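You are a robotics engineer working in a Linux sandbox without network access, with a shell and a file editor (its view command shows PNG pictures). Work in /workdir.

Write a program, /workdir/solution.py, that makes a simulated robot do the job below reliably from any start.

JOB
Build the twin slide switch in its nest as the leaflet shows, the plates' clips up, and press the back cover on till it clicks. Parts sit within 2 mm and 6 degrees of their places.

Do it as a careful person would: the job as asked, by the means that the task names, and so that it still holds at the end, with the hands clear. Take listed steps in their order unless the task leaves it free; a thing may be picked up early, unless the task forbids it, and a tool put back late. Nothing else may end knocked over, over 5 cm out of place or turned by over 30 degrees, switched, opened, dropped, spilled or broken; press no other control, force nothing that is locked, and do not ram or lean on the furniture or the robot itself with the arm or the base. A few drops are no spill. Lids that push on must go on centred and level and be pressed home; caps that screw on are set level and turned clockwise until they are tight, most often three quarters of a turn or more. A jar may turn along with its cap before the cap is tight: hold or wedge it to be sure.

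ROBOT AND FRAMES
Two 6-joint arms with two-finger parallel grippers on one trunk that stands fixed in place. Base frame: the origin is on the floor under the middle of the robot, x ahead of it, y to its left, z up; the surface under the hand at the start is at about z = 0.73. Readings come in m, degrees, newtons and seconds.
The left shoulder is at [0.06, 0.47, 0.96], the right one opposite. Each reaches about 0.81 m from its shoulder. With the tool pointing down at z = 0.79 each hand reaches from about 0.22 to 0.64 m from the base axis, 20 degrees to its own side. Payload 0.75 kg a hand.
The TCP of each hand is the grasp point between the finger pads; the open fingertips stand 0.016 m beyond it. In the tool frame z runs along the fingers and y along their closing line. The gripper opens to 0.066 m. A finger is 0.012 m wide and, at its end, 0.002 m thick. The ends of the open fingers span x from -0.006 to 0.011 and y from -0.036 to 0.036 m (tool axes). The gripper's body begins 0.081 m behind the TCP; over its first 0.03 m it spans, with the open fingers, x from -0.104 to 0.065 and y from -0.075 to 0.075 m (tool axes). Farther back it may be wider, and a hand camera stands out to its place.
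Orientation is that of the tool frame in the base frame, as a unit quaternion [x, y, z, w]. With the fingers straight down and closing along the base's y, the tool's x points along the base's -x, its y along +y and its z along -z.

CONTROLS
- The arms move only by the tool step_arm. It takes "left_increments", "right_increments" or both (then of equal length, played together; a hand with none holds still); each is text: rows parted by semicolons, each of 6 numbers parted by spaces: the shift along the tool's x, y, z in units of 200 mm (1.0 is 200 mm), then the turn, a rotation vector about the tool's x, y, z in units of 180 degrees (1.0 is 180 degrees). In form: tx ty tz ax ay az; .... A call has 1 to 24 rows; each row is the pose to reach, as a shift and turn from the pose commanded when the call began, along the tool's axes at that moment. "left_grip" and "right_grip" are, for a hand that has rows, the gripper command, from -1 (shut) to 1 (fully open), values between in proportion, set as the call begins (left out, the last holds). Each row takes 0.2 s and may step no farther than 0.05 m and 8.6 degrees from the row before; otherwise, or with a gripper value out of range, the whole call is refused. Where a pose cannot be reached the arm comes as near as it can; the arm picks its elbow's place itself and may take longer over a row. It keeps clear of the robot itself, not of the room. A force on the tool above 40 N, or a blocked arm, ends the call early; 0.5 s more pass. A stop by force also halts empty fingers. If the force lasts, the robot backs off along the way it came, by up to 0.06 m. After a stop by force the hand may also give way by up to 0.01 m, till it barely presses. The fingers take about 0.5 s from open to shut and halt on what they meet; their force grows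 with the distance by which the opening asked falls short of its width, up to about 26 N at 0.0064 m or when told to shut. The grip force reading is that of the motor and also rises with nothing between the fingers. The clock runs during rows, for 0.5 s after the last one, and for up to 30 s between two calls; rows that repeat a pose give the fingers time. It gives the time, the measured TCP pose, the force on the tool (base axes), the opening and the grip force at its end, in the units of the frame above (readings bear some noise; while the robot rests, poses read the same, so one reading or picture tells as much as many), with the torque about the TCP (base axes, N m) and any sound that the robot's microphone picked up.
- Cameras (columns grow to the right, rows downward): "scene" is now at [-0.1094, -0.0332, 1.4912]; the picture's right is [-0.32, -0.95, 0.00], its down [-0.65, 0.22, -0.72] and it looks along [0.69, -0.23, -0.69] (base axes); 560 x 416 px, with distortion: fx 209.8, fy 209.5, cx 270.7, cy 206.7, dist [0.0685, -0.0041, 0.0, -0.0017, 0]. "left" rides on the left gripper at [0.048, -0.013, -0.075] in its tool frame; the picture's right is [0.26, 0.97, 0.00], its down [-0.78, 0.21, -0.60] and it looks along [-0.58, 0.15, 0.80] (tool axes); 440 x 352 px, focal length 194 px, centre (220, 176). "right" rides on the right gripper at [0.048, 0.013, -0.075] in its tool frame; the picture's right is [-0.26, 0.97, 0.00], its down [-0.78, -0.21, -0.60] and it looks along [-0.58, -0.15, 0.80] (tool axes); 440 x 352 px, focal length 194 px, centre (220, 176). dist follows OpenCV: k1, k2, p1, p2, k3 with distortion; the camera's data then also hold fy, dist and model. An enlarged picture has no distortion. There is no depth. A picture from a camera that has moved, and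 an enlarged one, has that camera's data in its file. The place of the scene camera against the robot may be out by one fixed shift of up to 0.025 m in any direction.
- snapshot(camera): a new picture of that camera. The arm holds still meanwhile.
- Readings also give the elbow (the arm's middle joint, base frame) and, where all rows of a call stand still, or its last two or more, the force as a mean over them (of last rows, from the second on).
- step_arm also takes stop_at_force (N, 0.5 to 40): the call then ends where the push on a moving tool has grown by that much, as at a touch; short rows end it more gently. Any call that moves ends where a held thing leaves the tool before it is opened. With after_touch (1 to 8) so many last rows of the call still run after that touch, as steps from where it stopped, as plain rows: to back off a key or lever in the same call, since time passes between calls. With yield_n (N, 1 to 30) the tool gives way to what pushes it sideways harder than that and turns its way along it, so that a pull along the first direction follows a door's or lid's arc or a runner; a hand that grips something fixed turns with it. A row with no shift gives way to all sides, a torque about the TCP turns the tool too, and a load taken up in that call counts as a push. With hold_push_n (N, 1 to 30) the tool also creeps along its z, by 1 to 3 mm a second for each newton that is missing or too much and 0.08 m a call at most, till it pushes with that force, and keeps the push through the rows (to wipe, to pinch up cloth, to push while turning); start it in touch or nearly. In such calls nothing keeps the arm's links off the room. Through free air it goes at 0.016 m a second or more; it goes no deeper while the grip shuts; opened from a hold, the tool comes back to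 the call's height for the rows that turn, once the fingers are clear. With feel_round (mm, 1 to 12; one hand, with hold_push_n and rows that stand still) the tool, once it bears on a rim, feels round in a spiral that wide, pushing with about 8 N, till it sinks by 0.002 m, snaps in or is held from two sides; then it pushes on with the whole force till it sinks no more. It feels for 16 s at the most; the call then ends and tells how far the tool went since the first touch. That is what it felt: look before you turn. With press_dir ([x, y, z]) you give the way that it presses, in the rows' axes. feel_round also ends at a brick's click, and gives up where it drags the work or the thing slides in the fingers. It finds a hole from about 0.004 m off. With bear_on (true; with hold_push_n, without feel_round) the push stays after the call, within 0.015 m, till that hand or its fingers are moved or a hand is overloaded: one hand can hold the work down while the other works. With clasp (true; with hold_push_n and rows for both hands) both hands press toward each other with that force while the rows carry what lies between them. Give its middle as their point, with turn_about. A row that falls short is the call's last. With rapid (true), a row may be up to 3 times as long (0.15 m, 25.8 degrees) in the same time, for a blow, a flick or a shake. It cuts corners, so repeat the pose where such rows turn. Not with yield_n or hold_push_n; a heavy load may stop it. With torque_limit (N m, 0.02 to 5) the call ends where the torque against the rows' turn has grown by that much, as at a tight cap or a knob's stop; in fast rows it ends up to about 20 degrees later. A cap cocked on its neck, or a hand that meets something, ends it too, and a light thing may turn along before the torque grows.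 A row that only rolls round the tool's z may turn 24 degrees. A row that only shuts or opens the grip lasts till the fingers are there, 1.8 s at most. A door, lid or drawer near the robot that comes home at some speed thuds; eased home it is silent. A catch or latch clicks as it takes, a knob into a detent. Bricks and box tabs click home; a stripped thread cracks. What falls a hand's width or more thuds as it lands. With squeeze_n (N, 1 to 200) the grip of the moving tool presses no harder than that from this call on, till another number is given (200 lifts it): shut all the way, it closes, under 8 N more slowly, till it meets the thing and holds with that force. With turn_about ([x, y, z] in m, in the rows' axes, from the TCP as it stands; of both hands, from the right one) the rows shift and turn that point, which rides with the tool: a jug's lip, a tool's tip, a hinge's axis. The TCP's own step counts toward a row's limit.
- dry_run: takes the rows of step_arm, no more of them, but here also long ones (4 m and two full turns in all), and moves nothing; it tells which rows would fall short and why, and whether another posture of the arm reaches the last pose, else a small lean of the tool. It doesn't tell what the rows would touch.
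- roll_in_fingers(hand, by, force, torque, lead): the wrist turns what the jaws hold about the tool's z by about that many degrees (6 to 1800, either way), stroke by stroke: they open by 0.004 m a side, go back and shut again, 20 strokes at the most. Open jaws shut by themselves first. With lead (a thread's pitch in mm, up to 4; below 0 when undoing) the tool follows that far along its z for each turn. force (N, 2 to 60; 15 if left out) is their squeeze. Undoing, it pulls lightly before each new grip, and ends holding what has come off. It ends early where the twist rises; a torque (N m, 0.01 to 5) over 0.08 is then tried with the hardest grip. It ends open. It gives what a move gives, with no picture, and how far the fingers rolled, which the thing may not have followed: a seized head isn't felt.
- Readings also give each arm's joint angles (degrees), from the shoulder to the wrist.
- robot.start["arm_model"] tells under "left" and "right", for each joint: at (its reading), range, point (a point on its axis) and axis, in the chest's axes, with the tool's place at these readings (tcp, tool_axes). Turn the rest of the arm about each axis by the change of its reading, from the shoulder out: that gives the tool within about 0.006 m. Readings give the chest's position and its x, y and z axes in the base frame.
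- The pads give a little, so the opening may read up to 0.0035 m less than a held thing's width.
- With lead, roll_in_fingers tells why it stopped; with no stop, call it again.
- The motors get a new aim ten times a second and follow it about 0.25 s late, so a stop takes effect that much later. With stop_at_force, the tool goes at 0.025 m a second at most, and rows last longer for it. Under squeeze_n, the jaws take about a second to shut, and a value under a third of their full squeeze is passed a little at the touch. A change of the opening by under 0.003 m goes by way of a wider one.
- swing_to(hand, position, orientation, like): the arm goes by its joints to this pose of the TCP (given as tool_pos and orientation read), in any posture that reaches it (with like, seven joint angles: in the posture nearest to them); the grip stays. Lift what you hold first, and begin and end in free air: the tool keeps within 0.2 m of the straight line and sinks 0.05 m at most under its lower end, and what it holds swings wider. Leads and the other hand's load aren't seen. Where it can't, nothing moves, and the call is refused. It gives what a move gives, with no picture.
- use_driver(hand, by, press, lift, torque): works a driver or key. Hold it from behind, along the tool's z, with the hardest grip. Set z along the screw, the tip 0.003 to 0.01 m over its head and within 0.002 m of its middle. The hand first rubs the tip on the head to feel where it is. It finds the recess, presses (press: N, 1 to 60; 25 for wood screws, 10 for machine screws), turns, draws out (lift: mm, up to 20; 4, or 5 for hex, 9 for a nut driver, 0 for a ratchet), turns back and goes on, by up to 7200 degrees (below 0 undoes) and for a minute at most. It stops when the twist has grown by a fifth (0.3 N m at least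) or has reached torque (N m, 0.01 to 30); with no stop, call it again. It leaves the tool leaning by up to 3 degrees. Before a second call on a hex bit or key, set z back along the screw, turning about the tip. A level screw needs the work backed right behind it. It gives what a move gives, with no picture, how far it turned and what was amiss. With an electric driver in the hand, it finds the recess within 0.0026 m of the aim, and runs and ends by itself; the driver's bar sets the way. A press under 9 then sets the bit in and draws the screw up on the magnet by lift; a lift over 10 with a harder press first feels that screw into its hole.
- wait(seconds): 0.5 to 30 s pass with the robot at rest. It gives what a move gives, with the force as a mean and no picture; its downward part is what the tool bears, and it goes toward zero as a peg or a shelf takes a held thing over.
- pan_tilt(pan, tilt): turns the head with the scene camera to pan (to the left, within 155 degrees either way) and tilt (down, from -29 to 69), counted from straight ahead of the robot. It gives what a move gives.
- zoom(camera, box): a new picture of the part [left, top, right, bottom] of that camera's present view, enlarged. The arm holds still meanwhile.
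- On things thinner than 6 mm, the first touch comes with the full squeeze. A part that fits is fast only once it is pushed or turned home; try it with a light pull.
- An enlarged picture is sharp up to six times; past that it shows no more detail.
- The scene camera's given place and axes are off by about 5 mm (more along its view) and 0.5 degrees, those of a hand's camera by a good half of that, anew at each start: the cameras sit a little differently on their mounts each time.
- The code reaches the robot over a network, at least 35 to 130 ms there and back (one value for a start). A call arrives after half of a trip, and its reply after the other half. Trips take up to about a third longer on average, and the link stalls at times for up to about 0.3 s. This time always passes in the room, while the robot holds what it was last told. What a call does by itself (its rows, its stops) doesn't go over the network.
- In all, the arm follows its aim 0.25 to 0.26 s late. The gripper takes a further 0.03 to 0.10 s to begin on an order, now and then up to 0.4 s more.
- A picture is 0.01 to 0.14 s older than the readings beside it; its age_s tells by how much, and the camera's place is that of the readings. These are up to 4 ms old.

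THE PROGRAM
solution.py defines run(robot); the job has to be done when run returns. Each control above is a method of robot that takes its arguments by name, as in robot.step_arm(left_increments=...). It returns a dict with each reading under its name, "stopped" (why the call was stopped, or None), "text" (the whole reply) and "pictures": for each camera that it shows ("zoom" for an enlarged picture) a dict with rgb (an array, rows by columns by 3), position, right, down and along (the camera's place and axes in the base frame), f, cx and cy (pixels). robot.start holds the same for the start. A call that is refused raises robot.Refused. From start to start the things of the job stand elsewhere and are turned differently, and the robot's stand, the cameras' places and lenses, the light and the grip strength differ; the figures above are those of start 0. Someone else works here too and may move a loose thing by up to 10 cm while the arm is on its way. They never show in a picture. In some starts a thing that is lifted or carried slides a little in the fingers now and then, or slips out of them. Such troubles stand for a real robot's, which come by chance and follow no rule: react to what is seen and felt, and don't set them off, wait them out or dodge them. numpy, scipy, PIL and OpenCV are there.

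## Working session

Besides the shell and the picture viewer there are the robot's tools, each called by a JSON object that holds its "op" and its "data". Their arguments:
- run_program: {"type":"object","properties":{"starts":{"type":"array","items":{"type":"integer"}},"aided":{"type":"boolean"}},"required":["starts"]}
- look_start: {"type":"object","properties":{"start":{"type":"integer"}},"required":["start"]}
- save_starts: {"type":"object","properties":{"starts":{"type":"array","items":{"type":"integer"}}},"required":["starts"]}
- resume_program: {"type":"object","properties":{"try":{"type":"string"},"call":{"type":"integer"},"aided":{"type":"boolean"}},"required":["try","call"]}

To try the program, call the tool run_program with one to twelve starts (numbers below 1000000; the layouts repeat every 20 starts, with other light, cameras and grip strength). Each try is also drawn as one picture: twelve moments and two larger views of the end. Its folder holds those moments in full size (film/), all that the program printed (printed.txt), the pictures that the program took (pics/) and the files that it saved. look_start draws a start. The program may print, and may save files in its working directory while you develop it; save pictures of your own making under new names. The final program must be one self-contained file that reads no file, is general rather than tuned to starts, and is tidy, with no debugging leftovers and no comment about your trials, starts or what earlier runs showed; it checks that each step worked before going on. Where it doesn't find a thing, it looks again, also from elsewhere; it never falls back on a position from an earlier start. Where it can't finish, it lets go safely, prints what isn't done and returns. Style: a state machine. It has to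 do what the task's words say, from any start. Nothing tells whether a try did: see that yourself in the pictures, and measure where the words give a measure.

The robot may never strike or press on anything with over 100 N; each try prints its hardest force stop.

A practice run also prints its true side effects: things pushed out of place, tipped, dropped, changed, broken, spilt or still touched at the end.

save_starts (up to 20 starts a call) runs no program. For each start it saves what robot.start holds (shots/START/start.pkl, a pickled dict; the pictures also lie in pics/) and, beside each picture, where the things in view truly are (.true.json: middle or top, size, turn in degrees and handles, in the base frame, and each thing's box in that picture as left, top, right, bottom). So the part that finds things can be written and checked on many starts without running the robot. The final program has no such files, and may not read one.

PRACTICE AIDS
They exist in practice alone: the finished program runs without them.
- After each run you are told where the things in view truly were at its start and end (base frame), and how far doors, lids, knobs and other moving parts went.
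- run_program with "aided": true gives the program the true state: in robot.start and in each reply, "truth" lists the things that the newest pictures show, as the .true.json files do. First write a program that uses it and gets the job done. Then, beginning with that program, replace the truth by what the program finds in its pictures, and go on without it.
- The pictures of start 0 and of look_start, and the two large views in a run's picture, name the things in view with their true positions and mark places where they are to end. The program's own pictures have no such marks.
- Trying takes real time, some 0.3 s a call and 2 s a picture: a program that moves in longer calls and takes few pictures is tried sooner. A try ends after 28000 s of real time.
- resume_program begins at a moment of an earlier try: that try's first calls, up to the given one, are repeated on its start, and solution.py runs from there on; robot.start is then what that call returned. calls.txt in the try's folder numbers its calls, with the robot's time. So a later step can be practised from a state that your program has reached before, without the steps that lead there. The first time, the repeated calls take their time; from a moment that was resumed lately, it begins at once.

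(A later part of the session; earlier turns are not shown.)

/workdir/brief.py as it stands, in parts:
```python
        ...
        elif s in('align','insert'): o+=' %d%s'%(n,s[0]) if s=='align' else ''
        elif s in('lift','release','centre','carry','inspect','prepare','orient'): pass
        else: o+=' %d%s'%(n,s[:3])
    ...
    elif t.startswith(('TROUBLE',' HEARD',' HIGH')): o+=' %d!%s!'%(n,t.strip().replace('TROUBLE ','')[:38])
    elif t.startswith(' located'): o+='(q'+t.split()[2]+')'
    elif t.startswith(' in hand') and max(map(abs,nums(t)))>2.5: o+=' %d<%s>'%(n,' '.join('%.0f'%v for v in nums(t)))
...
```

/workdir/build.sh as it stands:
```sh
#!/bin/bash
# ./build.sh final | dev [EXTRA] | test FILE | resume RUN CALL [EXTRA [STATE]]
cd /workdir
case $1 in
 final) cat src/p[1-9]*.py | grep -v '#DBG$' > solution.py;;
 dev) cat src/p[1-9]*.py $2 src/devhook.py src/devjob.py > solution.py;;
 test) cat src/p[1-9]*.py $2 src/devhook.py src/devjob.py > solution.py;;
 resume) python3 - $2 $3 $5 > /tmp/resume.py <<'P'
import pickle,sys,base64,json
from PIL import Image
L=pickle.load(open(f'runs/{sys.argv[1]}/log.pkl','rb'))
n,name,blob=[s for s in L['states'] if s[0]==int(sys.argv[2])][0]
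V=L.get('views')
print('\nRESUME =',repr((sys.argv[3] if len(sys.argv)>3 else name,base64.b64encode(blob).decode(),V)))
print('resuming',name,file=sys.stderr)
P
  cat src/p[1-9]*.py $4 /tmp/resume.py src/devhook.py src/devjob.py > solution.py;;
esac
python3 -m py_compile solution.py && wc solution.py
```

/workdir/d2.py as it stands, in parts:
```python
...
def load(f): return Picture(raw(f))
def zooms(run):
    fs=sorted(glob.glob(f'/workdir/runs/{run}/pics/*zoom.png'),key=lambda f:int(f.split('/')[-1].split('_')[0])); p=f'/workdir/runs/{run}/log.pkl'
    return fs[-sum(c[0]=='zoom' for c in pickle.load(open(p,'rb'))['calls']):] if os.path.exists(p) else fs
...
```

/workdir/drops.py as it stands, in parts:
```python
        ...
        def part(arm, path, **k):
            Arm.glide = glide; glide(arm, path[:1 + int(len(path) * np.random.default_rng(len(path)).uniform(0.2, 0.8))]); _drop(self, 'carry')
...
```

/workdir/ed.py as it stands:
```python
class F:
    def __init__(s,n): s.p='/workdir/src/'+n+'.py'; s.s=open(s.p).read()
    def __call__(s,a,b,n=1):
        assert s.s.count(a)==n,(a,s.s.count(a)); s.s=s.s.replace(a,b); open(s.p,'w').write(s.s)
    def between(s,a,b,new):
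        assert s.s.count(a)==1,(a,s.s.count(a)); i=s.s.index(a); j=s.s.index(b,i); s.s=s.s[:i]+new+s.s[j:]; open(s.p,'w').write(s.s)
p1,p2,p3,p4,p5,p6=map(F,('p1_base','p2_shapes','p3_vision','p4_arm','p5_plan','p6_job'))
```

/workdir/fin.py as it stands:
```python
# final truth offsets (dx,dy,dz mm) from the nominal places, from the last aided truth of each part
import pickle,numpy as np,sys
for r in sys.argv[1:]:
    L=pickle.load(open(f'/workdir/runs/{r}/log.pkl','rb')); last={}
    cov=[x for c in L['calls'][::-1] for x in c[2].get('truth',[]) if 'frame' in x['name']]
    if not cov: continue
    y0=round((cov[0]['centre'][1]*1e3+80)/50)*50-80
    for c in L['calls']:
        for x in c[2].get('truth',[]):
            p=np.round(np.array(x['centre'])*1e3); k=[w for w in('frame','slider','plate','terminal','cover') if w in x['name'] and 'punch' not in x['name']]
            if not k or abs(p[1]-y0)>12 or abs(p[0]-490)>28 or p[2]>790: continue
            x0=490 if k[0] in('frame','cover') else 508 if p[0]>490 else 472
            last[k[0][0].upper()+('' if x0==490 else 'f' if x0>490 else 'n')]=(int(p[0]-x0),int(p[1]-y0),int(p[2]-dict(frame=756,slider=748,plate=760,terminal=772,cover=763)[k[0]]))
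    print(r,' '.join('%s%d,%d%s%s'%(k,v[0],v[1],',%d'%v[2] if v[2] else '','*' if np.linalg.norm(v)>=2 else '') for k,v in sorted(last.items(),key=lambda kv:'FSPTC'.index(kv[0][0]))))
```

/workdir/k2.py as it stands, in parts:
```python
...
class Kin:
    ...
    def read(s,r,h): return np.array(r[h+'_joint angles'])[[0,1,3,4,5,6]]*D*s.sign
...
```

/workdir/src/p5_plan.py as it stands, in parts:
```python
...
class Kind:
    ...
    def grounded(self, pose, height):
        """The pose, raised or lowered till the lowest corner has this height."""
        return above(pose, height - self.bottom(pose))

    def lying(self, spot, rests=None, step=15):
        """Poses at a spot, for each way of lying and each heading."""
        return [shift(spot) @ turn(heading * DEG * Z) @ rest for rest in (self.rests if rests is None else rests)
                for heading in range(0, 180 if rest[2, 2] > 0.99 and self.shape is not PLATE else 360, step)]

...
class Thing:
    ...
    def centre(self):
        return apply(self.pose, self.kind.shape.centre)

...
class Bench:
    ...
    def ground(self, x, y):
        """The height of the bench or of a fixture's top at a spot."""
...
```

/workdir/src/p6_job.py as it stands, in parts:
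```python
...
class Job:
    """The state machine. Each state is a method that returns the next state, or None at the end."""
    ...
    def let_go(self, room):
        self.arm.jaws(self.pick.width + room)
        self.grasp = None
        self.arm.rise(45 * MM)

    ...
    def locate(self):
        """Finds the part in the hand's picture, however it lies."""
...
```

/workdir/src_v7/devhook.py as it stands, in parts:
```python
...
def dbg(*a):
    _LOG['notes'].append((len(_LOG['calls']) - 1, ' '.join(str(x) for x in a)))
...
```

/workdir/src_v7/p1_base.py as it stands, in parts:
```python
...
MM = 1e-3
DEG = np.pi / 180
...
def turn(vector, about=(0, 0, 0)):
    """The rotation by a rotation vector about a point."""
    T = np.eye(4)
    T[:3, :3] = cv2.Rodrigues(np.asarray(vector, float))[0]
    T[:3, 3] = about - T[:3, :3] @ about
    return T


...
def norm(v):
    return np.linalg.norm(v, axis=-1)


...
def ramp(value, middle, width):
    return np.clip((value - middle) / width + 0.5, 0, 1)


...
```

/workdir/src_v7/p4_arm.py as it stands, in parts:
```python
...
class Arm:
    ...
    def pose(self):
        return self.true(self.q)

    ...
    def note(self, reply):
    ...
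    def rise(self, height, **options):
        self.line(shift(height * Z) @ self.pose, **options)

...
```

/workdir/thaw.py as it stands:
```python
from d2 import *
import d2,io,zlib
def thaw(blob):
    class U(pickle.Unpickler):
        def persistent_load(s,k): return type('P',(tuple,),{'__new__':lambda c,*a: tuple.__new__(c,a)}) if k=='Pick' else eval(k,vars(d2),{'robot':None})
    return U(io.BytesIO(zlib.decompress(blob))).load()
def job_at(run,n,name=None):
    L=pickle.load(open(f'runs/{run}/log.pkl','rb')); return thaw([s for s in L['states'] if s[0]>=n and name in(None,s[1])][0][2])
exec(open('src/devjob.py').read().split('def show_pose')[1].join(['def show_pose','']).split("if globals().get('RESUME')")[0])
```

View /tmp/m.png

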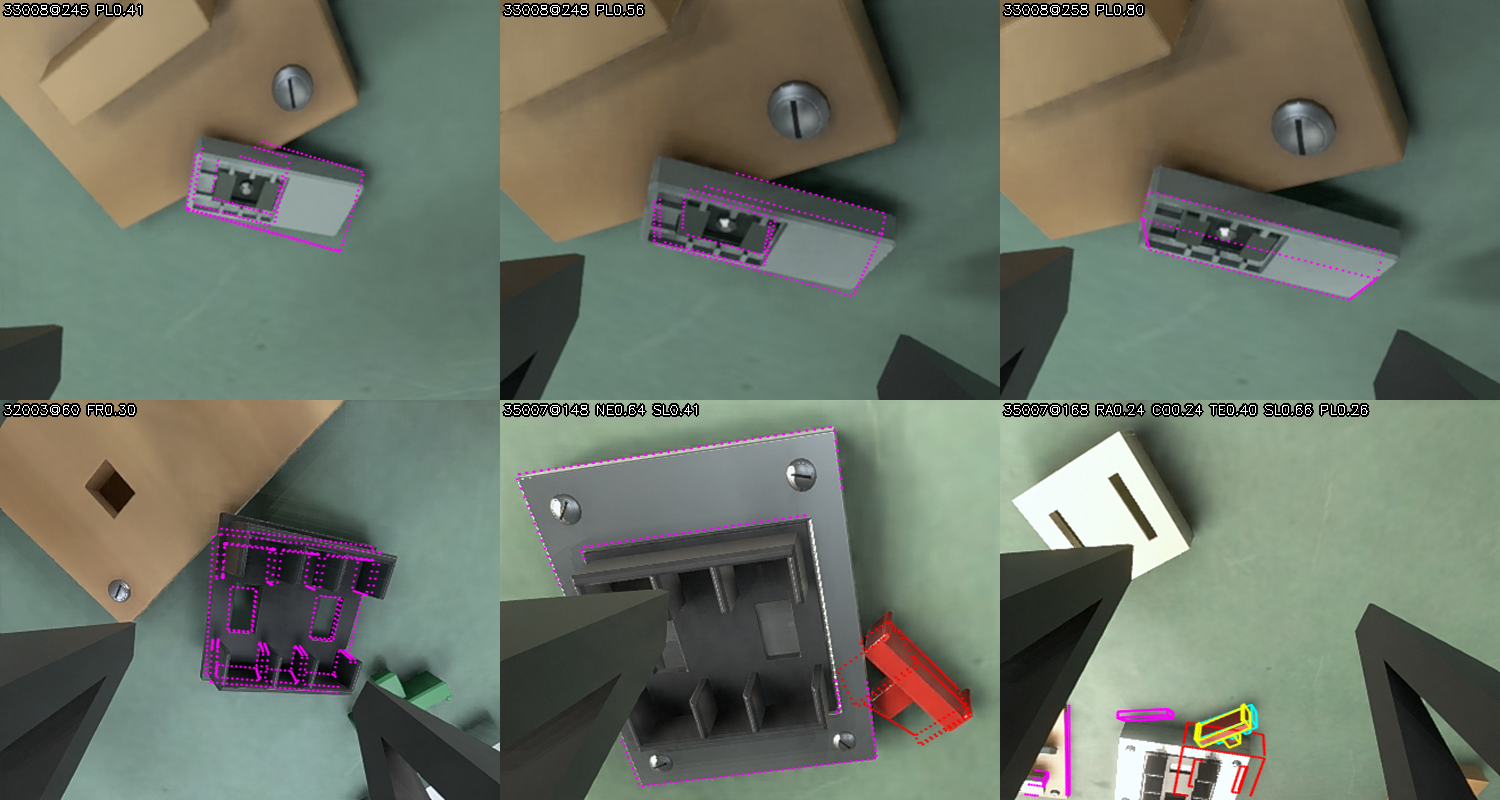

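```bash
cd /workdir && export OMP_NUM_THREADS=1 OPENBLAS_NUM_THREADS=1; cat > a_.py <<'E'
from ed import *
p5('''    """A thing on the map. Its slack says how far off its pose may be (mm, degrees)."""

    def __init__(self, kind, pose):
        self.kind, self.pose = kind, pose
''','''    """A thing on the map. Its slack says how far off its pose may be (mm, degrees).
    Its mishaps are the poses of the tool in which it was missed or lost."""

    def __init__(self, kind, pose):
        self.kind, self.pose, self.mishaps = kind, pose, []
''')
p5('''        grasps = []
        for hold in holds:''','''        self.askew = [self.grounded(turn(16 * DEG * axis) @ self.rests[0], 0) for axis in (X, -X, Y, -Y)]
        grasps = []
        for hold in holds:''')
p5('''            extra = np.where(allowed, kind.costs + onward + toll + liking * change + doubt, np.inf)
''','''            shunned = sum(12 * ramp(np.abs(poses[:, :3, 1] @ bad[:3, 1]) * (poses[:, :3, 2] @ bad[:3, 2]), 0.95, 0.1)
                          for bad in self.part.mishaps[1:])
            extra = np.where(allowed, kind.costs + onward + toll + liking * change + doubt + shunned, np.inf)
''')
p6('''            arm.rise(self.HOVER)
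            return self.approach
        # The jaws''','''            part.mishaps.append(arm.pose)
            arm.rise(self.HOVER)
            return self.approach
        # The jaws''')
p6('''        if self.grasp is not None:
            self.let_go(12 * MM)
            return self.choose
''','''        if self.grasp is not None:
            self.part.mishaps.append(arm.pose)
            self.let_go(12 * MM)
            return self.choose
''')
p6('''        options = []
        for poses, spread, handicap in (''','''        if part.mishaps:
            groups.append((kind.lying(np.r_[part.centre[:2], bench.ground(*part.centre[:2])], kind.askew), np.hypot(loose, (0, 0, 6, 8, 8, 0)), 0.07))
        options = []
        for poses, spread, handicap in (''')
E
python3 a_.py; cat > b_.py <<'E'
import d2
from thaw import *
notes=[]; d2.dbg=lambda *a: notes.append(' '.join(map(str,a))); d2.show_pose=show_pose
for run,tags in (('033_start33008',(238,245,255,276)),('033_start32003',(60,)),('033_start35007',(148,202,212)),('033_start34002',(102,106,225,243,258,326)),('033_start30010',(309,))):
    L=pickle.load(open(f'runs/{run}/log.pkl','rb')); C=L['calls']; Zs=dict(zip([n for n,c in enumerate(C) if c[0]=='zoom'],zooms(run)))
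    for tag in tags:
        if tag not in Zs: continue
        n,name,blob=[s for s in L['states'] if s[0]<tag][-1]
        J=thaw(blob); arm=J.arm=J.pick.arm; arm.note(C[tag-1][2]); J.part.mishaps=[1]
        def look(points):
            p=load(Zs[tag]); p.pose=arm.pose@arm.camera; return p
        arm.look=look; t0=time.time(); J.locate()
        tr=min([t for t in C[tag][2].get('truth',[]) if J.part.kind.name.split()[-1] in t['name']],key=lambda t:norm(t['centre']-J.part.centre))
        print(run[9:],tag,notes[-1].split('options')[0],notes[-1].split()[-1],'| true',np.round(np.array(tr['centre'])/MM),tr['yaw'],tr['tilt'],'%.0fs'%(time.time()-t0))
E
python3 b_.py
```

```text
Traceback (most recent call last):
  File "/workdir/b_.py", line 9, in <module>
    J=thaw(blob); arm=J.arm=J.pick.arm; arm.note(C[tag-1][2]); J.part.mishaps=[1]
                            ^^^^^^^^^^
AttributeError: 'P' object has no attribute 'arm'
```

```bash
cd /workdir && export OMP_NUM_THREADS=1 OPENBLAS_NUM_THREADS=1; python3 - <<'E'
s=open('thaw.py').read()
s=s.replace("type('P',(tuple,),{'__new__':lambda c,*a: tuple.__new__(c,a)}) if k=='Pick' else ","")
open('thaw.py','w').write(s)
E
python3 b_.py
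```

```text
33008 238   located q 0.27 [543.2 -10.2 746.4] yaw 38 tilt 0  0.12/0.30 | true [557.   3. 737.] -136.0 14 5s
33008 245   located q 0.84 [559.4  -1.2 737.3] yaw -136 tilt 12  0.77/0.84 | true [557.   3. 737.] -136.0 14 2s
33008 255   located q 0.83 [558.6  -0.8 737.9] yaw -136 tilt 13  0.76/0.83 | true [557.   3. 737.] -136.0 14 2s
33008 276   located q 0.84 [558.5  -0.9 738. ] yaw -136 tilt 13  0.77/0.84 | true [557.   3. 737.] -136.0 14 2s
32003 60   located q 0.73 [507.6 119.5 750.6] yaw -141 tilt 16  0.66/0.73 | true [491. 127. 749.] -142.0 17 2s
35007 148   located q 0.20 [441.9 125.4 754.2] yaw -56 tilt 90  0.03/0.30 | true [436. 148. 738.] 128.0 80 6s
35007 202   located q 0.65 [436.1 143.5 738.3] yaw -50 tilt 86  0.28/0.55 | true [436. 148. 738.] 128.0 80 2s
35007 212   located q 0.80 [437.4 144.1 737.2] yaw -51 tilt 84  0.24/0.51 | true [436. 148. 738.] 128.0 80 2s
34002 106   located q 0.88 [463.6 188.3 742.2] yaw 170 tilt 0  0.77/0.84 | true [466. 191. 742.] -11.0 0 2s
34002 225   located q 0.64 [507.5  17.7 759.6] yaw -88 tilt 0  -0.27/0.00 | true [507.  20. 760.] -90.0 0 6s
34002 243   located q 0.63 [507.4  18.3 759.7] yaw -89 tilt 0  -0.27/0.00 | true [507.  21. 760.] -90.0 0 6s
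34002 258   located q 0.61 [507.8  17.3 759.6] yaw -89 tilt 0  -0.27/0.00 | true [507.  21. 760.] -90.0 0 8s
34002 326   located q 0.85 [ 494.1 -117.5  738.3] yaw -55 tilt 0  0.68/0.89 | true [ 497. -116.  738.] -56.0 0 4s
30010 309   located q 0.90 [ 521.6 -120.6  746.1] yaw -89 tilt 0  0.69/0.88 | true [ 518. -105.  746.] -89.0 0 5s
```

```bash
cd /workdir && export OMP_NUM_THREADS=1 OPENBLAS_NUM_THREADS=1; cat > lips.py <<'E'


# ---- practice harness: leaves one plate on a lip of its slider
_plan = {}
_align, _engage = Job.align, Job.engage
def align(self):
    if not _plan:
        p = self.robot.start['left_tool_pos']; g = np.random.default_rng(int(abs(p[0] * 1e4 + p[1] * 1e7 + p[2] * 1e9)))
        _plan.update({'-': None, int(g.choice([4, 5, 4, 0])): g.choice([-2.8, 2.8]) * MM})
    if len(self.steps) in _plan:
        self.slider_offset += _plan.pop(len(self.steps)); _plan['skip'] = 1; dbg('TROUBLE LIP %.1f' % (self.slider_offset / MM))
    return _align(self)
def engage(self):
    return self.release if _plan.pop('skip', 0) else _engage(self)
Job.align, Job.engage = align, engage
E
./build.sh dev lips.py; sed -i "s/'centre','carry'/'centre','engage','carry'/; s/    elif t.startswith(' located')/    elif t.startswith(' lips'): o+=' L%.1f,%.1f'%tuple(nums(t))\n&/" brief.py
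```

```text
 1818 12336 98783 solution.py
```

{"op": "run_program", "data": {"starts": [40108,41216,42309,43413,44511,45604,46715,47800], "aided": true}}

```text
start 40108: the program ran to its end; ended at 822 s after 450 calls; force stops 0; side effects: none; picture: runs/034_start40108/film.png
truly, at the start (base frame, m): slide switch frame middle [0.323, -0.017, 0.74], turned 106.0 degrees; green slider middle [0.611, 0.421, 0.742], turned 148.0 degrees; red slider middle [0.476, 0.267, 0.742], turned -11.0 degrees; staked switch plate middle [0.471, -0.005, 0.746], turned -90.0 degrees; terminal block middle [0.395, 0.11, 0.739], turned -141.0 degrees; staked switch plate middle [0.515, -0.004, 0.746], turned -79.0 degrees; terminal block middle [0.57, 0.165, 0.739], turned 132.0 degrees; back cover middle [0.502, -0.136, 0.742], turned 128.0 degrees; nest insert middle [0.465, -0.295, 0.737], turned -94.0 degrees; guide pillar middle [0.65, -0.24, 0.78], turned -90.0 degrees; leaflet middle [0.755, 0.146, 0.863], turned -78.0 degrees; guide pillar middle [0.65, -0.28, 0.78], turned -90.0 degrees
truly, at the end (base frame, m): slide switch frame middle [0.491, 0.119, 0.756], turned 90.0 degrees; green slider middle [0.472, 0.12, 0.748], turned 90.0 degrees; red slider middle [0.509, 0.119, 0.748], turned 90.0 degrees; staked switch plate middle [0.508, 0.118, 0.76], turned -90.0 degrees; terminal block middle [0.509, 0.119, 0.772], turned -90.0 degrees; staked switch plate middle [0.473, 0.12, 0.76], turned -90.0 degrees; terminal block middle [0.473, 0.12, 0.772], turned 90.0 degrees; back cover middle [0.491, 0.119, 0.763], turned -90.0 degrees; die spring middle [0.46, -0.595, 0.752], turned -90.0 degrees; die spring middle [0.46, -0.66,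 0.752], turned -90.0 degrees; punch plate middle [0.56, -0.635, 0.743], turned -87.0 degrees
the switch plate does not sit right yet
the switch plate does not sit right yet
The switch is built and its cover has clicked home.

start 41216: the program ran to its end; ended at 701 s after 408 calls; force stops 0; side effects: none; picture: runs/034_start41216/film.png
truly, at the start (base frame, m): slide switch frame middle [0.448, 0.277, 0.74], turned 127.0 degrees; green slider middle [0.567, -0.134, 0.742], turned -137.0 degrees; red slider middle [0.361, -0.155, 0.742], turned 5.0 degrees; staked switch plate middle [0.471, -0.205, 0.746], turned -90.0 degrees; terminal block middle [0.574, 0.026, 0.739], turned 110.0 degrees; staked switch plate middle [0.506, -0.195, 0.738], turned -93.0 degrees; terminal block middle [0.573, -0.319, 0.739], turned 86.0 degrees; back cover middle [0.302, -0.41, 0.742], turned -122.0 degrees; nest insert middle [0.465, -0.495, 0.737], turned -94.0 degrees; leaflet middle [0.732, -0.139, 0.863], turned -95.0 degrees; guide pillar middle [0.65, -0.44, 0.78], turned -90.0 degrees; guide pillar middle [0.65, -0.48, 0.78], turned -90.0 degrees
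truly, at the end (base frame, m): slide switch frame middle [0.49, -0.08, 0.756], turned 90.0 degrees; red slider middle [0.509, -0.08, 0.748], turned -90.0 degrees; staked switch plate middle [0.508, -0.081, 0.76], turned -90.0 degrees; terminal block middle [0.472, -0.08, 0.772], turned 90.0 degrees; terminal block middle [0.508, -0.08, 0.772], turned 90.0 degrees; back cover middle [0.49, -0.08, 0.763], turned 90.0 degrees; nest insert middle [0.465, -0.495, 0.737], turned -94.0 degrees; die spring middle [0.46, -0.795, 0.752], turned -90.0 degrees
The switch is built and its cover has clicked home.

start 42309: the program ran to its end; ended at 1011 s after 541 calls; force stops 0; side effects: none; picture: runs/034_start42309/film.png
truly, at the start (base frame, m): slide switch frame middle [0.376, 0.111, 0.74], turned -35.0 degrees; green slider middle [0.605, 0.135, 0.742], turned 59.0 degrees; red slider middle [0.416, 0.286, 0.742], turned 38.0 degrees; staked switch plate middle [0.487, -0.056, 0.738], turned -87.0 degrees; terminal block middle [0.582, -0.1, 0.739], turned 24.0 degrees; staked switch plate middle [0.519, -0.055, 0.746], turned -90.0 degrees; terminal block middle [0.355, -0.004, 0.739], turned 138.0 degrees; back cover middle [0.379, -0.095, 0.742], turned -151.0 degrees; nest insert middle [0.465, -0.345, 0.737], turned -94.0 degrees; guide pillar middle [0.65, -0.29, 0.78], turned -90.0 degrees
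truly, at the end (base frame, m): slide switch frame middle [0.49, 0.07, 0.756], turned 90.0 degrees; red slider middle [0.508, 0.069, 0.748], turned 91.0 degrees; staked switch plate middle [0.473, 0.07, 0.76], turned -90.0 degrees; terminal block middle [0.473, 0.07, 0.772], turned 90.0 degrees; staked switch plate middle [0.508, 0.069, 0.76], turned -90.0 degrees; terminal block middle [0.508, 0.07, 0.772], turned 90.0 degrees; back cover middle [0.49, 0.07, 0.763], turned -90.0 degrees; die spring middle [0.46, -0.645, 0.752], turned -90.0 degrees; die spring middle [0.46, -0.71, 0.752], turned -90.0 degrees; nest insert middle [0.465, -0.345, 0.737], turned -94.0 degrees
the red slider does not sit right yet
the switch plate does not sit right yet
The switch is built and its cover has clicked home.

start 43413: the program ran to its end; ended at 929 s after 540 calls; force stops 0; side effects: none; picture: runs/034_start43413/film.png
truly, at the start (base frame, m): slide switch frame middle [0.505, 0.199, 0.74], turned 163.0 degrees; green slider middle [0.522, 0.133, 0.737], turned 176.0 degrees; red slider middle [0.621, 0.142, 0.742], turned 97.0 degrees; staked switch plate middle [0.485, -0.059, 0.738], turned -92.0 degrees; terminal block middle [0.304, 0.043, 0.739], turned -94.0 degrees; staked switch plate middle [0.519, -0.055, 0.746], turned -90.0 degrees; terminal block middle [0.385, 0.086, 0.739], turned 41.0 degrees; back cover middle [0.589, -0.169, 0.742], turned -39.0 degrees; nest insert middle [0.465, -0.345, 0.737], turned -94.0 degrees; guide pillar middle [0.65, -0.29, 0.78], turned -90.0 degrees; guide pillar middle [0.65, -0.33, 0.78], turned -90.0 degrees
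truly, at the end (base frame, m): slide switch frame middle [0.491, 0.07, 0.756], turned -90.0 degrees; green slider middle [0.473, 0.069, 0.748], turned -90.0 degrees; red slider middle [0.509, 0.069, 0.748], turned -90.0 degrees; staked switch plate middle [0.473, 0.068, 0.76], turned -90.0 degrees; terminal block middle [0.508, 0.07, 0.772], turned -90.0 degrees; terminal block middle [0.473, 0.069, 0.772], turned 90.0 degrees; back cover middle [0.491, 0.07, 0.763], turned 90.0 degrees; die spring middle [0.46, -0.645, 0.752], turned -90.0 degrees; die spring middle [0.46, -0.71, 0.752], turned -90.0 degrees; nest insert middle [0.465, -0.345, 0.737], turned -94.0 degrees
the switch plate does not sit right yet
the fingers missed the switch plate
the fingers missed the switch plate
the fingers missed the switch plate
The switch is built and its cover has clicked home.

start 44511: the program ran to its end; ended at 763 s after 427 calls; force stops 0; side effects: none; picture: runs/034_start44511/film.png
truly, at the start (base frame, m): slide switch frame middle [0.605, 0.277, 0.74], turned 93.0 degrees; green slider middle [0.466, 0.36, 0.742], turned 162.0 degrees; red slider middle [0.423, 0.305, 0.742], turned -78.0 degrees; staked switch plate middle [0.483, 0.083, 0.743], turned -99.0 degrees; terminal block middle [0.542, -0.146, 0.739], turned -124.0 degrees; staked switch plate middle [0.519, 0.095, 0.746], turned -90.0 degrees; terminal block middle [0.576, 0.13, 0.739], turned -85.0 degrees; back cover middle [0.386, 0.135, 0.742], turned 35.0 degrees; nest insert middle [0.465, -0.195, 0.737], turned -94.0 degrees; guide pillar middle [0.65, -0.14, 0.78], turned -90.0 degrees; guide pillar middle [0.65, -0.18, 0.78], turned -90.0 degrees; staking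 punch middle [0.65, -0.22, 0.758], turned -90.0 degrees; staking punch middle [0.65, -0.26, 0.758], turned -90.0 degrees
truly, at the end (base frame, m): slide switch frame middle [0.491, 0.219, 0.756], turned -90.0 degrees; green slider middle [0.472, 0.22, 0.748], turned 91.0 degrees; red slider middle [0.509, 0.22, 0.748], turned -90.0 degrees; staked switch plate middle [0.473, 0.22, 0.76], turned -90.0 degrees; terminal block middle [0.473, 0.219, 0.772], turned -90.0 degrees; staked switch plate middle [0.508, 0.22, 0.76], turned -90.0 degrees; terminal block middle [0.508, 0.22, 0.772], turned -90.0 degrees; back cover middle [0.491, 0.219, 0.763], turned 90.0 degrees; die spring middle [0.46, -0.56, 0.752], turned -90.0 degrees; die spring middle [0.46, -0.495, 0.752], turned -90.0 degrees; punch plate middle [0.56, -0.535, 0.743], turned -87.0 degrees
the switch plate does not sit right yet
the switch plate does not sit right yet
The switch is built and its cover has clicked home.

start 45604: the program ran to its end; ended at 655 s after 389 calls; force stops 0; side effects: none; picture: runs/034_start45604/film.png
truly, at the start (base frame, m): slide switch frame middle [0.384, -0.095, 0.74], turned 30.0 degrees; green slider middle [0.415, 0.011, 0.742], turned -104.0 degrees; red slider middle [0.554, -0.111, 0.742], turned 22.0 degrees; staked switch plate middle [0.471, -0.205, 0.746], turned -90.0 degrees; terminal block middle [0.618, -0.194, 0.739], turned -88.0 degrees; staked switch plate middle [0.519, -0.205, 0.746], turned -90.0 degrees; terminal block middle [0.379, -0.21, 0.739], turned -109.0 degrees; back cover middle [0.484, -0.356, 0.742], turned -154.0 degrees; nest insert middle [0.465, -0.495, 0.737], turned -94.0 degrees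; guide pillar middle [0.65, -0.44, 0.78], turned -90.0 degrees; guide pillar middle [0.65, -0.48, 0.78], turned -90.0 degrees; staking punch middle [0.65, -0.52, 0.758], turned -90.0 degrees
truly, at the end (base frame, m): slide switch frame middle [0.491, -0.08, 0.756], turned -90.0 degrees; green slider middle [0.472, -0.079, 0.748], turned -90.0 degrees; staked switch plate middle [0.473, -0.08, 0.76], turned -90.0 degrees; terminal block middle [0.473, -0.079, 0.772], turned -90.0 degrees; terminal block middle [0.509, -0.08, 0.772], turned -90.0 degrees; back cover middle [0.491, -0.08, 0.763], turned 90.0 degrees; nest insert middle [0.465, -0.495, 0.737], turned -94.0 degrees; die spring middle [0.46, -0.795, 0.752], turned -90.0 degrees
the switch plate does not sit right yet
The switch is built and its cover has clicked home.

start 46715: the program ran to its end; ended at 955 s after 550 calls; force stops 0; side effects: none; picture: runs/034_start46715/film.png
truly, at the start (base frame, m): slide switch frame middle [0.283, 0.128, 0.74], turned 15.0 degrees; green slider middle [0.554, 0.331, 0.742], turned 149.0 degrees; red slider middle [0.545, 0.15, 0.742], turned -141.0 degrees; staked switch plate middle [0.484, -0.117, 0.738], turned -94.0 degrees; terminal block middle [0.326, -0.151, 0.739], turned -123.0 degrees; staked switch plate middle [0.519, -0.105, 0.746], turned -90.0 degrees; terminal block middle [0.509, -0.219, 0.739], turned 167.0 degrees; back cover middle [0.317, -0.033, 0.742], turned 109.0 degrees; nest insert middle [0.465, -0.395, 0.737], turned -94.0 degrees; guide pillar middle [0.65, -0.34, 0.78], turned -90.0 degrees; guide pillar middle [0.65, -0.38, 0.78], turned -90.0 degrees; staking punch middle [0.65, -0.42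, 0.758], turned -90.0 degrees
truly, at the end (base frame, m): slide switch frame middle [0.491, 0.019, 0.756], turned -90.0 degrees; red slider middle [0.509, 0.017, 0.748], turned 89.0 degrees; terminal block middle [0.472, 0.019, 0.772], turned 90.0 degrees; terminal block middle [0.508, 0.019, 0.772], turned -90.0 degrees; back cover middle [0.491, 0.019, 0.763], turned 90.0 degrees; die spring middle [0.46, -0.695, 0.752], turned -90.0 degrees; nest insert middle [0.465, -0.395, 0.737], turned -94.0 degrees; die spring middle [0.46, -0.76, 0.752], turned -90.0 degrees
The switch is built and its cover has clicked home.

start 47800: the program ran to its end; ended at 847 s after 460 calls; force stops 0; side effects: none; picture: runs/034_start47800/film.png
truly, at the start (base frame, m): slide switch frame middle [0.368, 0.173, 0.74], turned 2.0 degrees; green slider middle [0.574, 0.241, 0.738], turned -120.0 degrees; red slider middle [0.54, 0.102, 0.742], turned 35.0 degrees; staked switch plate middle [0.484, -0.096, 0.742], turned -77.0 degrees; terminal block middle [0.473, 0.142, 0.739], turned -177.0 degrees; staked switch plate middle [0.519, -0.105, 0.746], turned -90.0 degrees; terminal block middle [0.592, -0.293, 0.739], turned 67.0 degrees; back cover middle [0.3, -0.075, 0.742], turned -18.0 degrees; leaflet middle [0.73, -0.033, 0.863], turned -95.0 degrees; nest insert middle [0.465, -0.395, 0.737], turned -94.0 degrees
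truly, at the end (base frame, m): slide switch frame middle [0.491, 0.02, 0.756], turned 90.0 degrees; green slider middle [0.472, 0.019, 0.748], turned -90.0 degrees; red slider middle [0.508, 0.019, 0.748], turned -90.0 degrees; staked switch plate middle [0.473, 0.02, 0.76], turned -90.0 degrees; terminal block middle [0.508, 0.019, 0.772], turned 90.0 degrees; staked switch plate middle [0.508, 0.019, 0.76], turned -90.0 degrees; terminal block middle [0.473, 0.02, 0.772], turned 90.0 degrees; back cover middle [0.491, 0.02, 0.763], turned 90.0 degrees; die spring middle [0.46, -0.695, 0.752], turned -90.0 degrees; nest insert middle [0.465, -0.395, 0.737], turned -94.0 degrees; die spring middle [0.46, -0.76, 0.752], turned -90.0 degrees
the switch plate does not sit right yet
the switch plate does not sit right yet
The switch is built and its cover has clicked home.
```

```bash
cd /workdir; R=$(cd runs; ls -d 034_*); python3 fin.py $R; for r in $R; do python3 brief.py $r | grep "start\|(plate" | cut -c1-260; done
```

```text
034_start40108 F1,-1 Sf1,-1 Sn0,0 Pf0,-2* Pn1,0 Tf1,-1 Tn1,0 C1,-1
034_start41216 F0,0 Sf1,0 Sn0,1 Pf0,-1 Pn0,1 Tf0,0 Tn0,0 C0,0
034_start42309 F0,0 Sf0,-1 Sn0,1 Pf0,-1 Pn1,0 Tf0,0 Tn1,0 C0,0
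034_start43413 F1,0 Sf1,-1 Sn1,-1 Pf0,-1 Pn1,-2* Tf0,0 Tn1,-1 C1,0
034_start44511 F1,-1 Sf1,0 Sn0,0 Pf0,0 Pn1,0 Tf0,0 Tn1,-1 C1,-1
034_start45604 F1,0 Sf0,1 Sn0,1 Pf1,1 Pn1,0 Tf1,0 Tn1,1 C1,0
034_start46715 F1,-1 Sf1,-3* Sn0,0 Pf0,-3* Pn1,0 Tf0,-1 Tn0,-1 C1,-1
034_start47800 F1,0 Sf0,-1 Sn0,-1 Pf0,-1 Pn1,0 Tf0,-1 Tn1,0 C1,0
034_start40108 
141:ch(plate 1.3 L 20) 141app(q0.87) 144gri 155a F3.3 w2.5@3.1 w0.9@3.1 w0.3@2.9 o0.8@2.9 o0.5@3.4 o0.2@3.3 183{q0.83 0.2 -0.2 0.1 0.0 0.0 -0.3} L1.2,1.0
183:ch(plate 6.9 R 25) 183app(q0.91) 189gri 201set b0.8
211:ch(plate 0.4 L 5) 211app(q0.85) 217gri 229a 229!LIP 4.6! F3.0 247{q0.74 0.3 0.2 0.0 0.0 -0.0 -0.1} L0.7,-0.0
247:ch(plate 3.5 L 10) 247app(q0.82) 250gri 260<-1 0 -0 0 5 0> 261a F2.9 w-1.3@0.2 o-1.2@0.1 o-0.3@-0.0 284{q0.84 -1.2 -0.3 0.1 -0.0 0.0 -0.1} L0.3,0.6
284:ch(plate 0.0 L 0) 284app(q0.71) 288gri w-1.4@0.4 w0.3@0.5 o0.5@0.3 o-1.5@0.8 o0.0@0.4 307{q0.80 -0.4 -0.2 0.1 0.0 -0.0 0.1} L0.6,0.4
034_start41216 
164:ch(plate 0.7 R 10) 164app(q0.82) 167gri 178a F1.0 w-1.1@1.0 o-1.2@0.8 o-0.0@0.9 202{q0.82 0.8 0.1 0.0 0.0 0.0 -0.7} L1.1,0.7
202:ch(plate 5.3 R 10) 202app(q0.83) 206gri 219set b0.8
229:ch(plate 0.0 R 0) 229app(q0.88) 232gri 243a 243!LIP 2.0! F0.2 261{q0.81 -2.6 -0.2 0.0 0.0 -0.0 -0.6} L0.6,0.3
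034_start42309 
209:ch(plate 5.3 R 20) 209app(q0.91) 215gri 226set b2.0
236:ch(plate 0.5 L 10) 236app(q0.88) 242gri 253a F1.4 w-0.1@0.1 o0.5@0.1 o0.1@0.3 277{q0.83 0.2 -0.1 0.1 -0.0 0.0 -0.2} L1.0,0.9
277:ch(plate 5.4 R 10) 277app(q0.82) 283gri 295set b1.7
305:ch(plate 0.2 L 5) 305app(q0.81) 311gri 323a 323!LIP 2.4! F3.8 341{q0.67 3.6 0.2 0.1 -0.0 -0.0 0.3} L0.4,0.0
341:ch(plate 19.5 R 26) 341app(q0.88) 347app(q0.67) 353gri 363<-0 0 -4 0 6 1> 365set b0.8
375:ch(plate 1.3 L 5) 375app(q0.81) 379gri 390a F3.1 w-1.5@-0.6 w-0.1@-0.5 o0.5@-0.5 o-1.5@-0.9 o-0.4@-0.4 o-1.0@-0.5 o-0.0@-0.5 418{q0.71 -0.2 0.1 0.0 0.0 -0.0 0.5} L0.5,0.3
034_start43413 
190:ch(plate 5.3 R 20) 190app(q0.87) 196gri 207set b-0.2
216:ch(plate 0.5 L 15) 216app(q0.91) 222gri 233a 233!LIP 2.8! F2.3 252{q0.72 0.8 -0.3 -0.0 -0.0 -0.0 -1.1} L1.3,0.1
252:ch(plate 2.6 L 15) 252app(q0.77) 255gri 262!the fingers missed the switch plate! 262rec
266:ch(plate 8.4 L 5) 266app(q0.60) 270gri 277!the fingers missed the switch plate! 277rec
281:ch(plate 8.5 L 30) 281app(q0.74) 285gri 292!the fingers missed the switch plate! 292rec
296:ch(plate 17.6 L 5) 296app(q0.60) 300gri 311a F1.7 w0.0@1.0 o0.3@0.9 334{q0.75 0.7 -0.1 0.1 0.0 -0.0 -0.1} L1.0,0.9
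334:ch(plate 5.6 R 5) 334app(q0.80) 340gri 351set b-1.7
360:ch(plate 0.3 L 5) 360app(q0.90) 366gri 377a F-0.8 w0.2@-1.2 o0.3@-0.9 399{q0.86 0.6 0.1 0.0 0.0 -0.0 0.1} L0.5,0.4
034_start44511 
148:ch(plate 0.8 L 10) 148app(q0.84) 152gri 163a 163!LIP -3.3! F2.9 181{q0.87 1.5 0.3 2.5 -0.1 3.6 -0.3} L0.1,1.1
181:ch(plate 1.5 L 9) 181app(q0.79) 184gri o-4.4@3.2 o1.2@3.1 o0.1@2.6 197{q0.84 -0.1 0.0 0.1 0.0 0.0 0.5} L1.0,0.8
197:ch(plate 1.1 L 10) 197app(q0.84) 200gri w-1.3@1.1 w-0.8@0.8 o-0.6@0.5 o-0.2@0.7 218{q0.79 -0.7 0.1 0.1 -0.0 0.0 -0.2} L0.9,1.2
218:ch(plate 6.7 L 0) 218app(q0.89) 222gri 235set b0.7
245:ch(plate 0.2 L 0) 245app(q0.89) 250gri 261a F0.7 w-0.8@0.3 o-0.3@0.3 282{q0.81 -0.5 -0.4 0.1 0.0 -0.0 0.2} L0.5,0.3
034_start45604 
135:ch(plate 1.6 R 5) 135app(q0.88) 138gri 149a F0.8 w-0.3@0.9 o-0.5@0.7 o-0.5@1.2 o-0.3@1.1 174{q0.81 -0.3 0.6 0.1 0.0 -0.0 -0.2} L0.9,0.7
174:ch(plate 0.1 R 0) 174app(q0.86) 178gri 189a 189!LIP 3.5! F2.9 207{q0.85 -1.0 0.4 2.1 0.4 -4.8 0.4} L0.6,0.1
207:ch(plate 1.7 R 10) 207app(q0.64) 211gri 222a F5.1 ~1.8 F2.1 w-0.4@0.8 o0.2@0.8 248{q0.81 0.5 -0.1 0.1 0.0 -0.0 -0.1} L0.6,0.2
034_start46715 
218:ch(plate 5.3 R 35) 218app(q0.88) 224gri 235a F1.8 w-1.6@1.3 w0.7@1.5 o0.5@1.5 o-0.3@1.9 261{q0.82 0.3 -0.4 -0.0 -0.0 -0.0 0.3} L1.0,1.1
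261:ch(plate 6.7 R 5) 261app(q0.87) 264gri 275set b-0.2
285:ch(plate 1.3 L 15) 285app(q0.84) 291gri 302a F2.6 w0.3@1.5 o-0.5@1.6 o0.8@1.9 o0.3@1.9 327{q0.85 0.4 -1.5 0.1 0.0 0.0 0.1} L0.4,0.3
034_start47800 
187:ch(plate 5.2 R 35) 187app(q0.92) 193gri 204a 204!LIP -2.4! F4.2 ~1.6 F1.7 226{q0.82 0.7 -0.2 0.0 0.0 -0.0 -0.1} L0.8,1.1
226:ch(plate 4.5 L 25) 226app(q0.57) 232gri w-0.1@0.3 o-0.8@-0.2 o-0.4@-0.6 o0.0@0.3 249{q0.80 -1.2 0.1 0.0 0.0 0.0 -0.2} L0.7,0.7
249:ch(plate 3.4 L 25) 249app(q0.57) 252gri w1.4@0.6 w0.4@0.4 o0.7@0.2 o0.9@-0.2 o0.2@0.1 271{q0.83 -0.5 -0.9 0.1 0.0 0.0 0.4} L0.9,0.9
271:ch(plate 7.6 R 0) 271app(q0.83) 277gri 289set b1.3
299:ch(plate 1.2 L 15) 299app(q0.84) 305gri 317a F0.3 w0.8@-0.2 o1.0@-0.1 o0.6@0.0 o0.2@0.1 340{q0.75 -0.6 -0.8 0.0 0.0 0.0 -0.4} L0.4,0.3
```

```bash
cd /workdir && cat tt.py; python3 brief.py 034_start46715 218 | cut -c1-260; python3 - <<'E'
import pickle,numpy as np
for r in ('034_start46715','034_start40108','034_start43413'):
    L=pickle.load(open(f'runs/{r}/log.pkl','rb')); last={}; o=r; st={n:s for n,s,b in L['states']}; cur=''
    y0=[x for c in L['calls'][::-1] for x in c[2].get('truth',[]) if 'frame' in x['name']][0]['centre'][1]; y0=round((y0*1e3+80)/50)*50-80
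    for n,c in enumerate(L['calls']):
        ch=''
        for x in c[2].get('truth',[]):
            p=np.round(np.array(x['centre'])*1e3); k=[w for w in('frame','slider','plate') if w in x['name'] and 'punch' not in x['name']]
            if not k or abs(p[1]-y0)>12 or abs(p[0]-490)>28 or p[2]>762: continue
            k=k[0][0].upper()+('' if k[0]=='frame' else 'f' if p[0]>490 else 'n')
            if last.get(k)!=p[1]: ch+='%s%d'%(k,p[1]-y0); last[k]=p[1]
        if ch: o+=' %d%s:%s'%(n,cur[:3],ch)
        cur=st.get(n,cur)
    print(o)
E
```

```text
import pickle,numpy as np,sys
L=pickle.load(open(f'/workdir/runs/{sys.argv[1]}/log.pkl','rb')); a,b=int(sys.argv[2]),int(sys.argv[3]); name=sys.argv[4]; s=sys.argv[5] if len(sys.argv)>5 else 'left'
for n,c in enumerate(L['calls'][a:b+1],a):
    r=c[2]; t=[x for x in r.get('truth',[]) if name in x['name']]
    print(n,c[0],r.get(s+'_tool_pos',''),r.get(s+'_contact_force',''),r.get(s+'_finger_gap',''),r.get('time_s',''),[(x['centre'],x['yaw'],x['tilt']) for x in t])
034_start46715  218{q0.84 0.2 0.2 -0.0 0.0 0.0 0.1}
218:ch(plate 5.3 R 35) 218app(q0.88) 224gri 235a F1.8 w-1.6@1.3 w0.7@1.5 o0.5@1.5 o-0.3@1.9 261{q0.82 0.3 -0.4 -0.0 -0.0 -0.0 0.3} L1.0,1.1
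261:ch(plate 6.7 R 5) 261app(q0.87) 264gri 275set b-0.2
285:ch(plate 1.3 L 15) 285app(q0.84) 291gri 302a F2.6 w0.3@1.5 o-0.5@1.6 o0.8@1.9 o0.3@1.9 327{q0.85 0.4 -1.5 0.1 0.0 0.0 0.1} L0.4,0.3
327:ch(terminal 3.2 R 35) 327app(q0.90) 333gri 346a F2.6 ~1.8 ~2.0 ~1.7 ~1.8 ~2.1 365a F1.9 ~1.7 ~1.8 ~1.7 ~1.9 ~2.1 384a F1.9 ~2.2 ~2.0 ~2.0 ~1.8 ~2.0 403a F2.0 ~1.7 ~2.1 ~1.4 ~2.0 ~2.2 422a F1.8 ~1.6 ~1.5 ~1.5 ~1.5 ~2.0 441a F1.8 ~1.3 ~1.6 ~1.6 ~1.7 ~1.7 464
464:ch(terminal 1.6 R 25) 464app(q0.83) 468gri 480a F0.8 496{q0.60 0.1 0.3 0.0 0.0 0.0 0.1}
496:ch(cover 4.1 L 20) 496app(q0.96) 502gri 513a F-0.3 533{q0.90 -1.0 -0.4 0.0 0.1 -0.0 0.1} 533pre 542!HEARD snap! P4:-0.5 P8:-0.4 P12:-0.3 548che 548fin
034_start46715 59ali:F1 64ins:F0 66ins:F-1 67ins:F0 70ins:F-1 71ins:F0 77ali:F2 78ali:F1 82ins:F0 83ins:F-1 85ins:F0 101ins:F-1 105ins:F0 114ali:F1 115ali:F0 121ins:F-1 123ins:F0 124ins:F1 125ins:F0 127ins:F1 133ali:F2 134ali:F1 138ins:F0 139ins:F-1 145ins:F0 177ins:Sf0 179ins:Sf-1 180ins:Sf0 209ins:Sn1 212ins:Sf1 213ins:F1Sn0 214rel:F0 248ins:Pf1 249ins:F1Sf2 250ins:Pf2 251eng:F0 253eng:Sf1Pf1 254eng:Sf0Pf0 257cen:Pf1 258rel:Pf0 314ins:Pn0 315ins:Sf-1Pn-1 316ins:Sn-1Pf-1 317ins:F-1Pn-2 318eng:F0Sn-2Pn-1 319eng:Sn0Pn0 322cen:F-1Sn-2Pn-1 323cen:Sn0 357ins:F0Pn0Pf0 358ins:F1Sn1Sf0Pn1Pf1 360ins:F0Pn0Pf0 364ins:F1 365ins:F0Sf-1 376ins:Sf0 377ins:F1 379ins:F0 380ins:F1Pf1 381ins:F0Pf0 382ins:Pf1 383ins:Pf0 384ins:Sf-1Pf-1 393ins:Sn0 395ins:Sn1 396ins:F1Sf0Pn1Pf0 398ins:F0 399ins:Pf-1 400ins:Sf-1Pn0 401ins:F1Sf0Pn1Pf0 402ins:F0Sf-1 403ins:Pf-1 414ins:F1Pf0 418ins:F0Pf-1 420ins:Pn0Pf0 421ins:Pn1Pf-1 422ins:Sf-2Pf-2 432ins:Pn0 434ins:Sf-1Pn1Pf-1 435ins:F1 436ins:F0 438ins:Sf-2Pf-2 439ins:Sf-1Pf0 440ins:Pf-1 441ins:Sf-2Pf-3 451ins:F1Pf-2 457ins:F0Pf-3 458ins:Pf-2 459ins:F1 461rel:F0 524ins:Sn0Sf-3Pn0Pf-3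 525ins:F-1
034_start40108 61ins:F1 62ins:F0 63ins:F-1 64ins:F1 65ins:F-1 68ins:F1 69ins:F0 100ins:Sf1 134ins:Sn0 136ins:Sn-1 168ins:Sf0 169ins:Sf-1 171eng:Sf-2 172eng:F1Sf-1 175eng:Pf-1 178cen:F0Sn-2 179cen:Sn-1Sf0 180rel:Sn-2Pf0 243ins:F-1Pf-1 244rel:Pn-6 274ins:Sn-3 276eng:F0Sn3Pf0Pn3 277eng:F-1Sn1Sf-1Pf-1Pn1 280cen:Sn0Pn0 295gri:F0 296eng:Sn1Pn1 298eng:F-1Sn0Pn0 299eng:F0Sn-1Sf0 302cen:Sn2Sf-1Pn2 303cen:F-1Sn1Pf-2Pn0 304rel:Pf-1 334rel:Pf-2 335rel:Pf-1 423ins:F0 424ins:Pn1 427ins:Pn0 428ins:F-1Pf-2 429rel:Sn0
034_start43413 58ali:F0 59ali:F-1 62ins:F0 63ins:F-1 122ins:Sf0 182ins:Sn0 184ins:Sn1 185ins:F0 247ins:F-1 248ins:Sf-1 249rel:Sn0Pf-5 262gri:Pf-4 277gri:Sf0 280rec:Pf-3 308lif:F0 322ins:F-1 323ins:Pf1 325ins:Pf0 326ins:Sf-1Pf-1 327eng:F0Sn1Sf0Pf0 328eng:Sn0Sf-1Pf-1 390ins:Sn1Pn1 391ins:Pn0 392eng:Sn2Sf0Pn2Pf0 393eng:Sn-1Pn-1 426rel:Sf-1Pf-1 455rel:Pn-2 514ins:Sf0Pn-1Pf0 515ins:F1 516ins:Sn0 518rel:F0Sn-1 533pre:Sf-1Pn-2Pf-1
```

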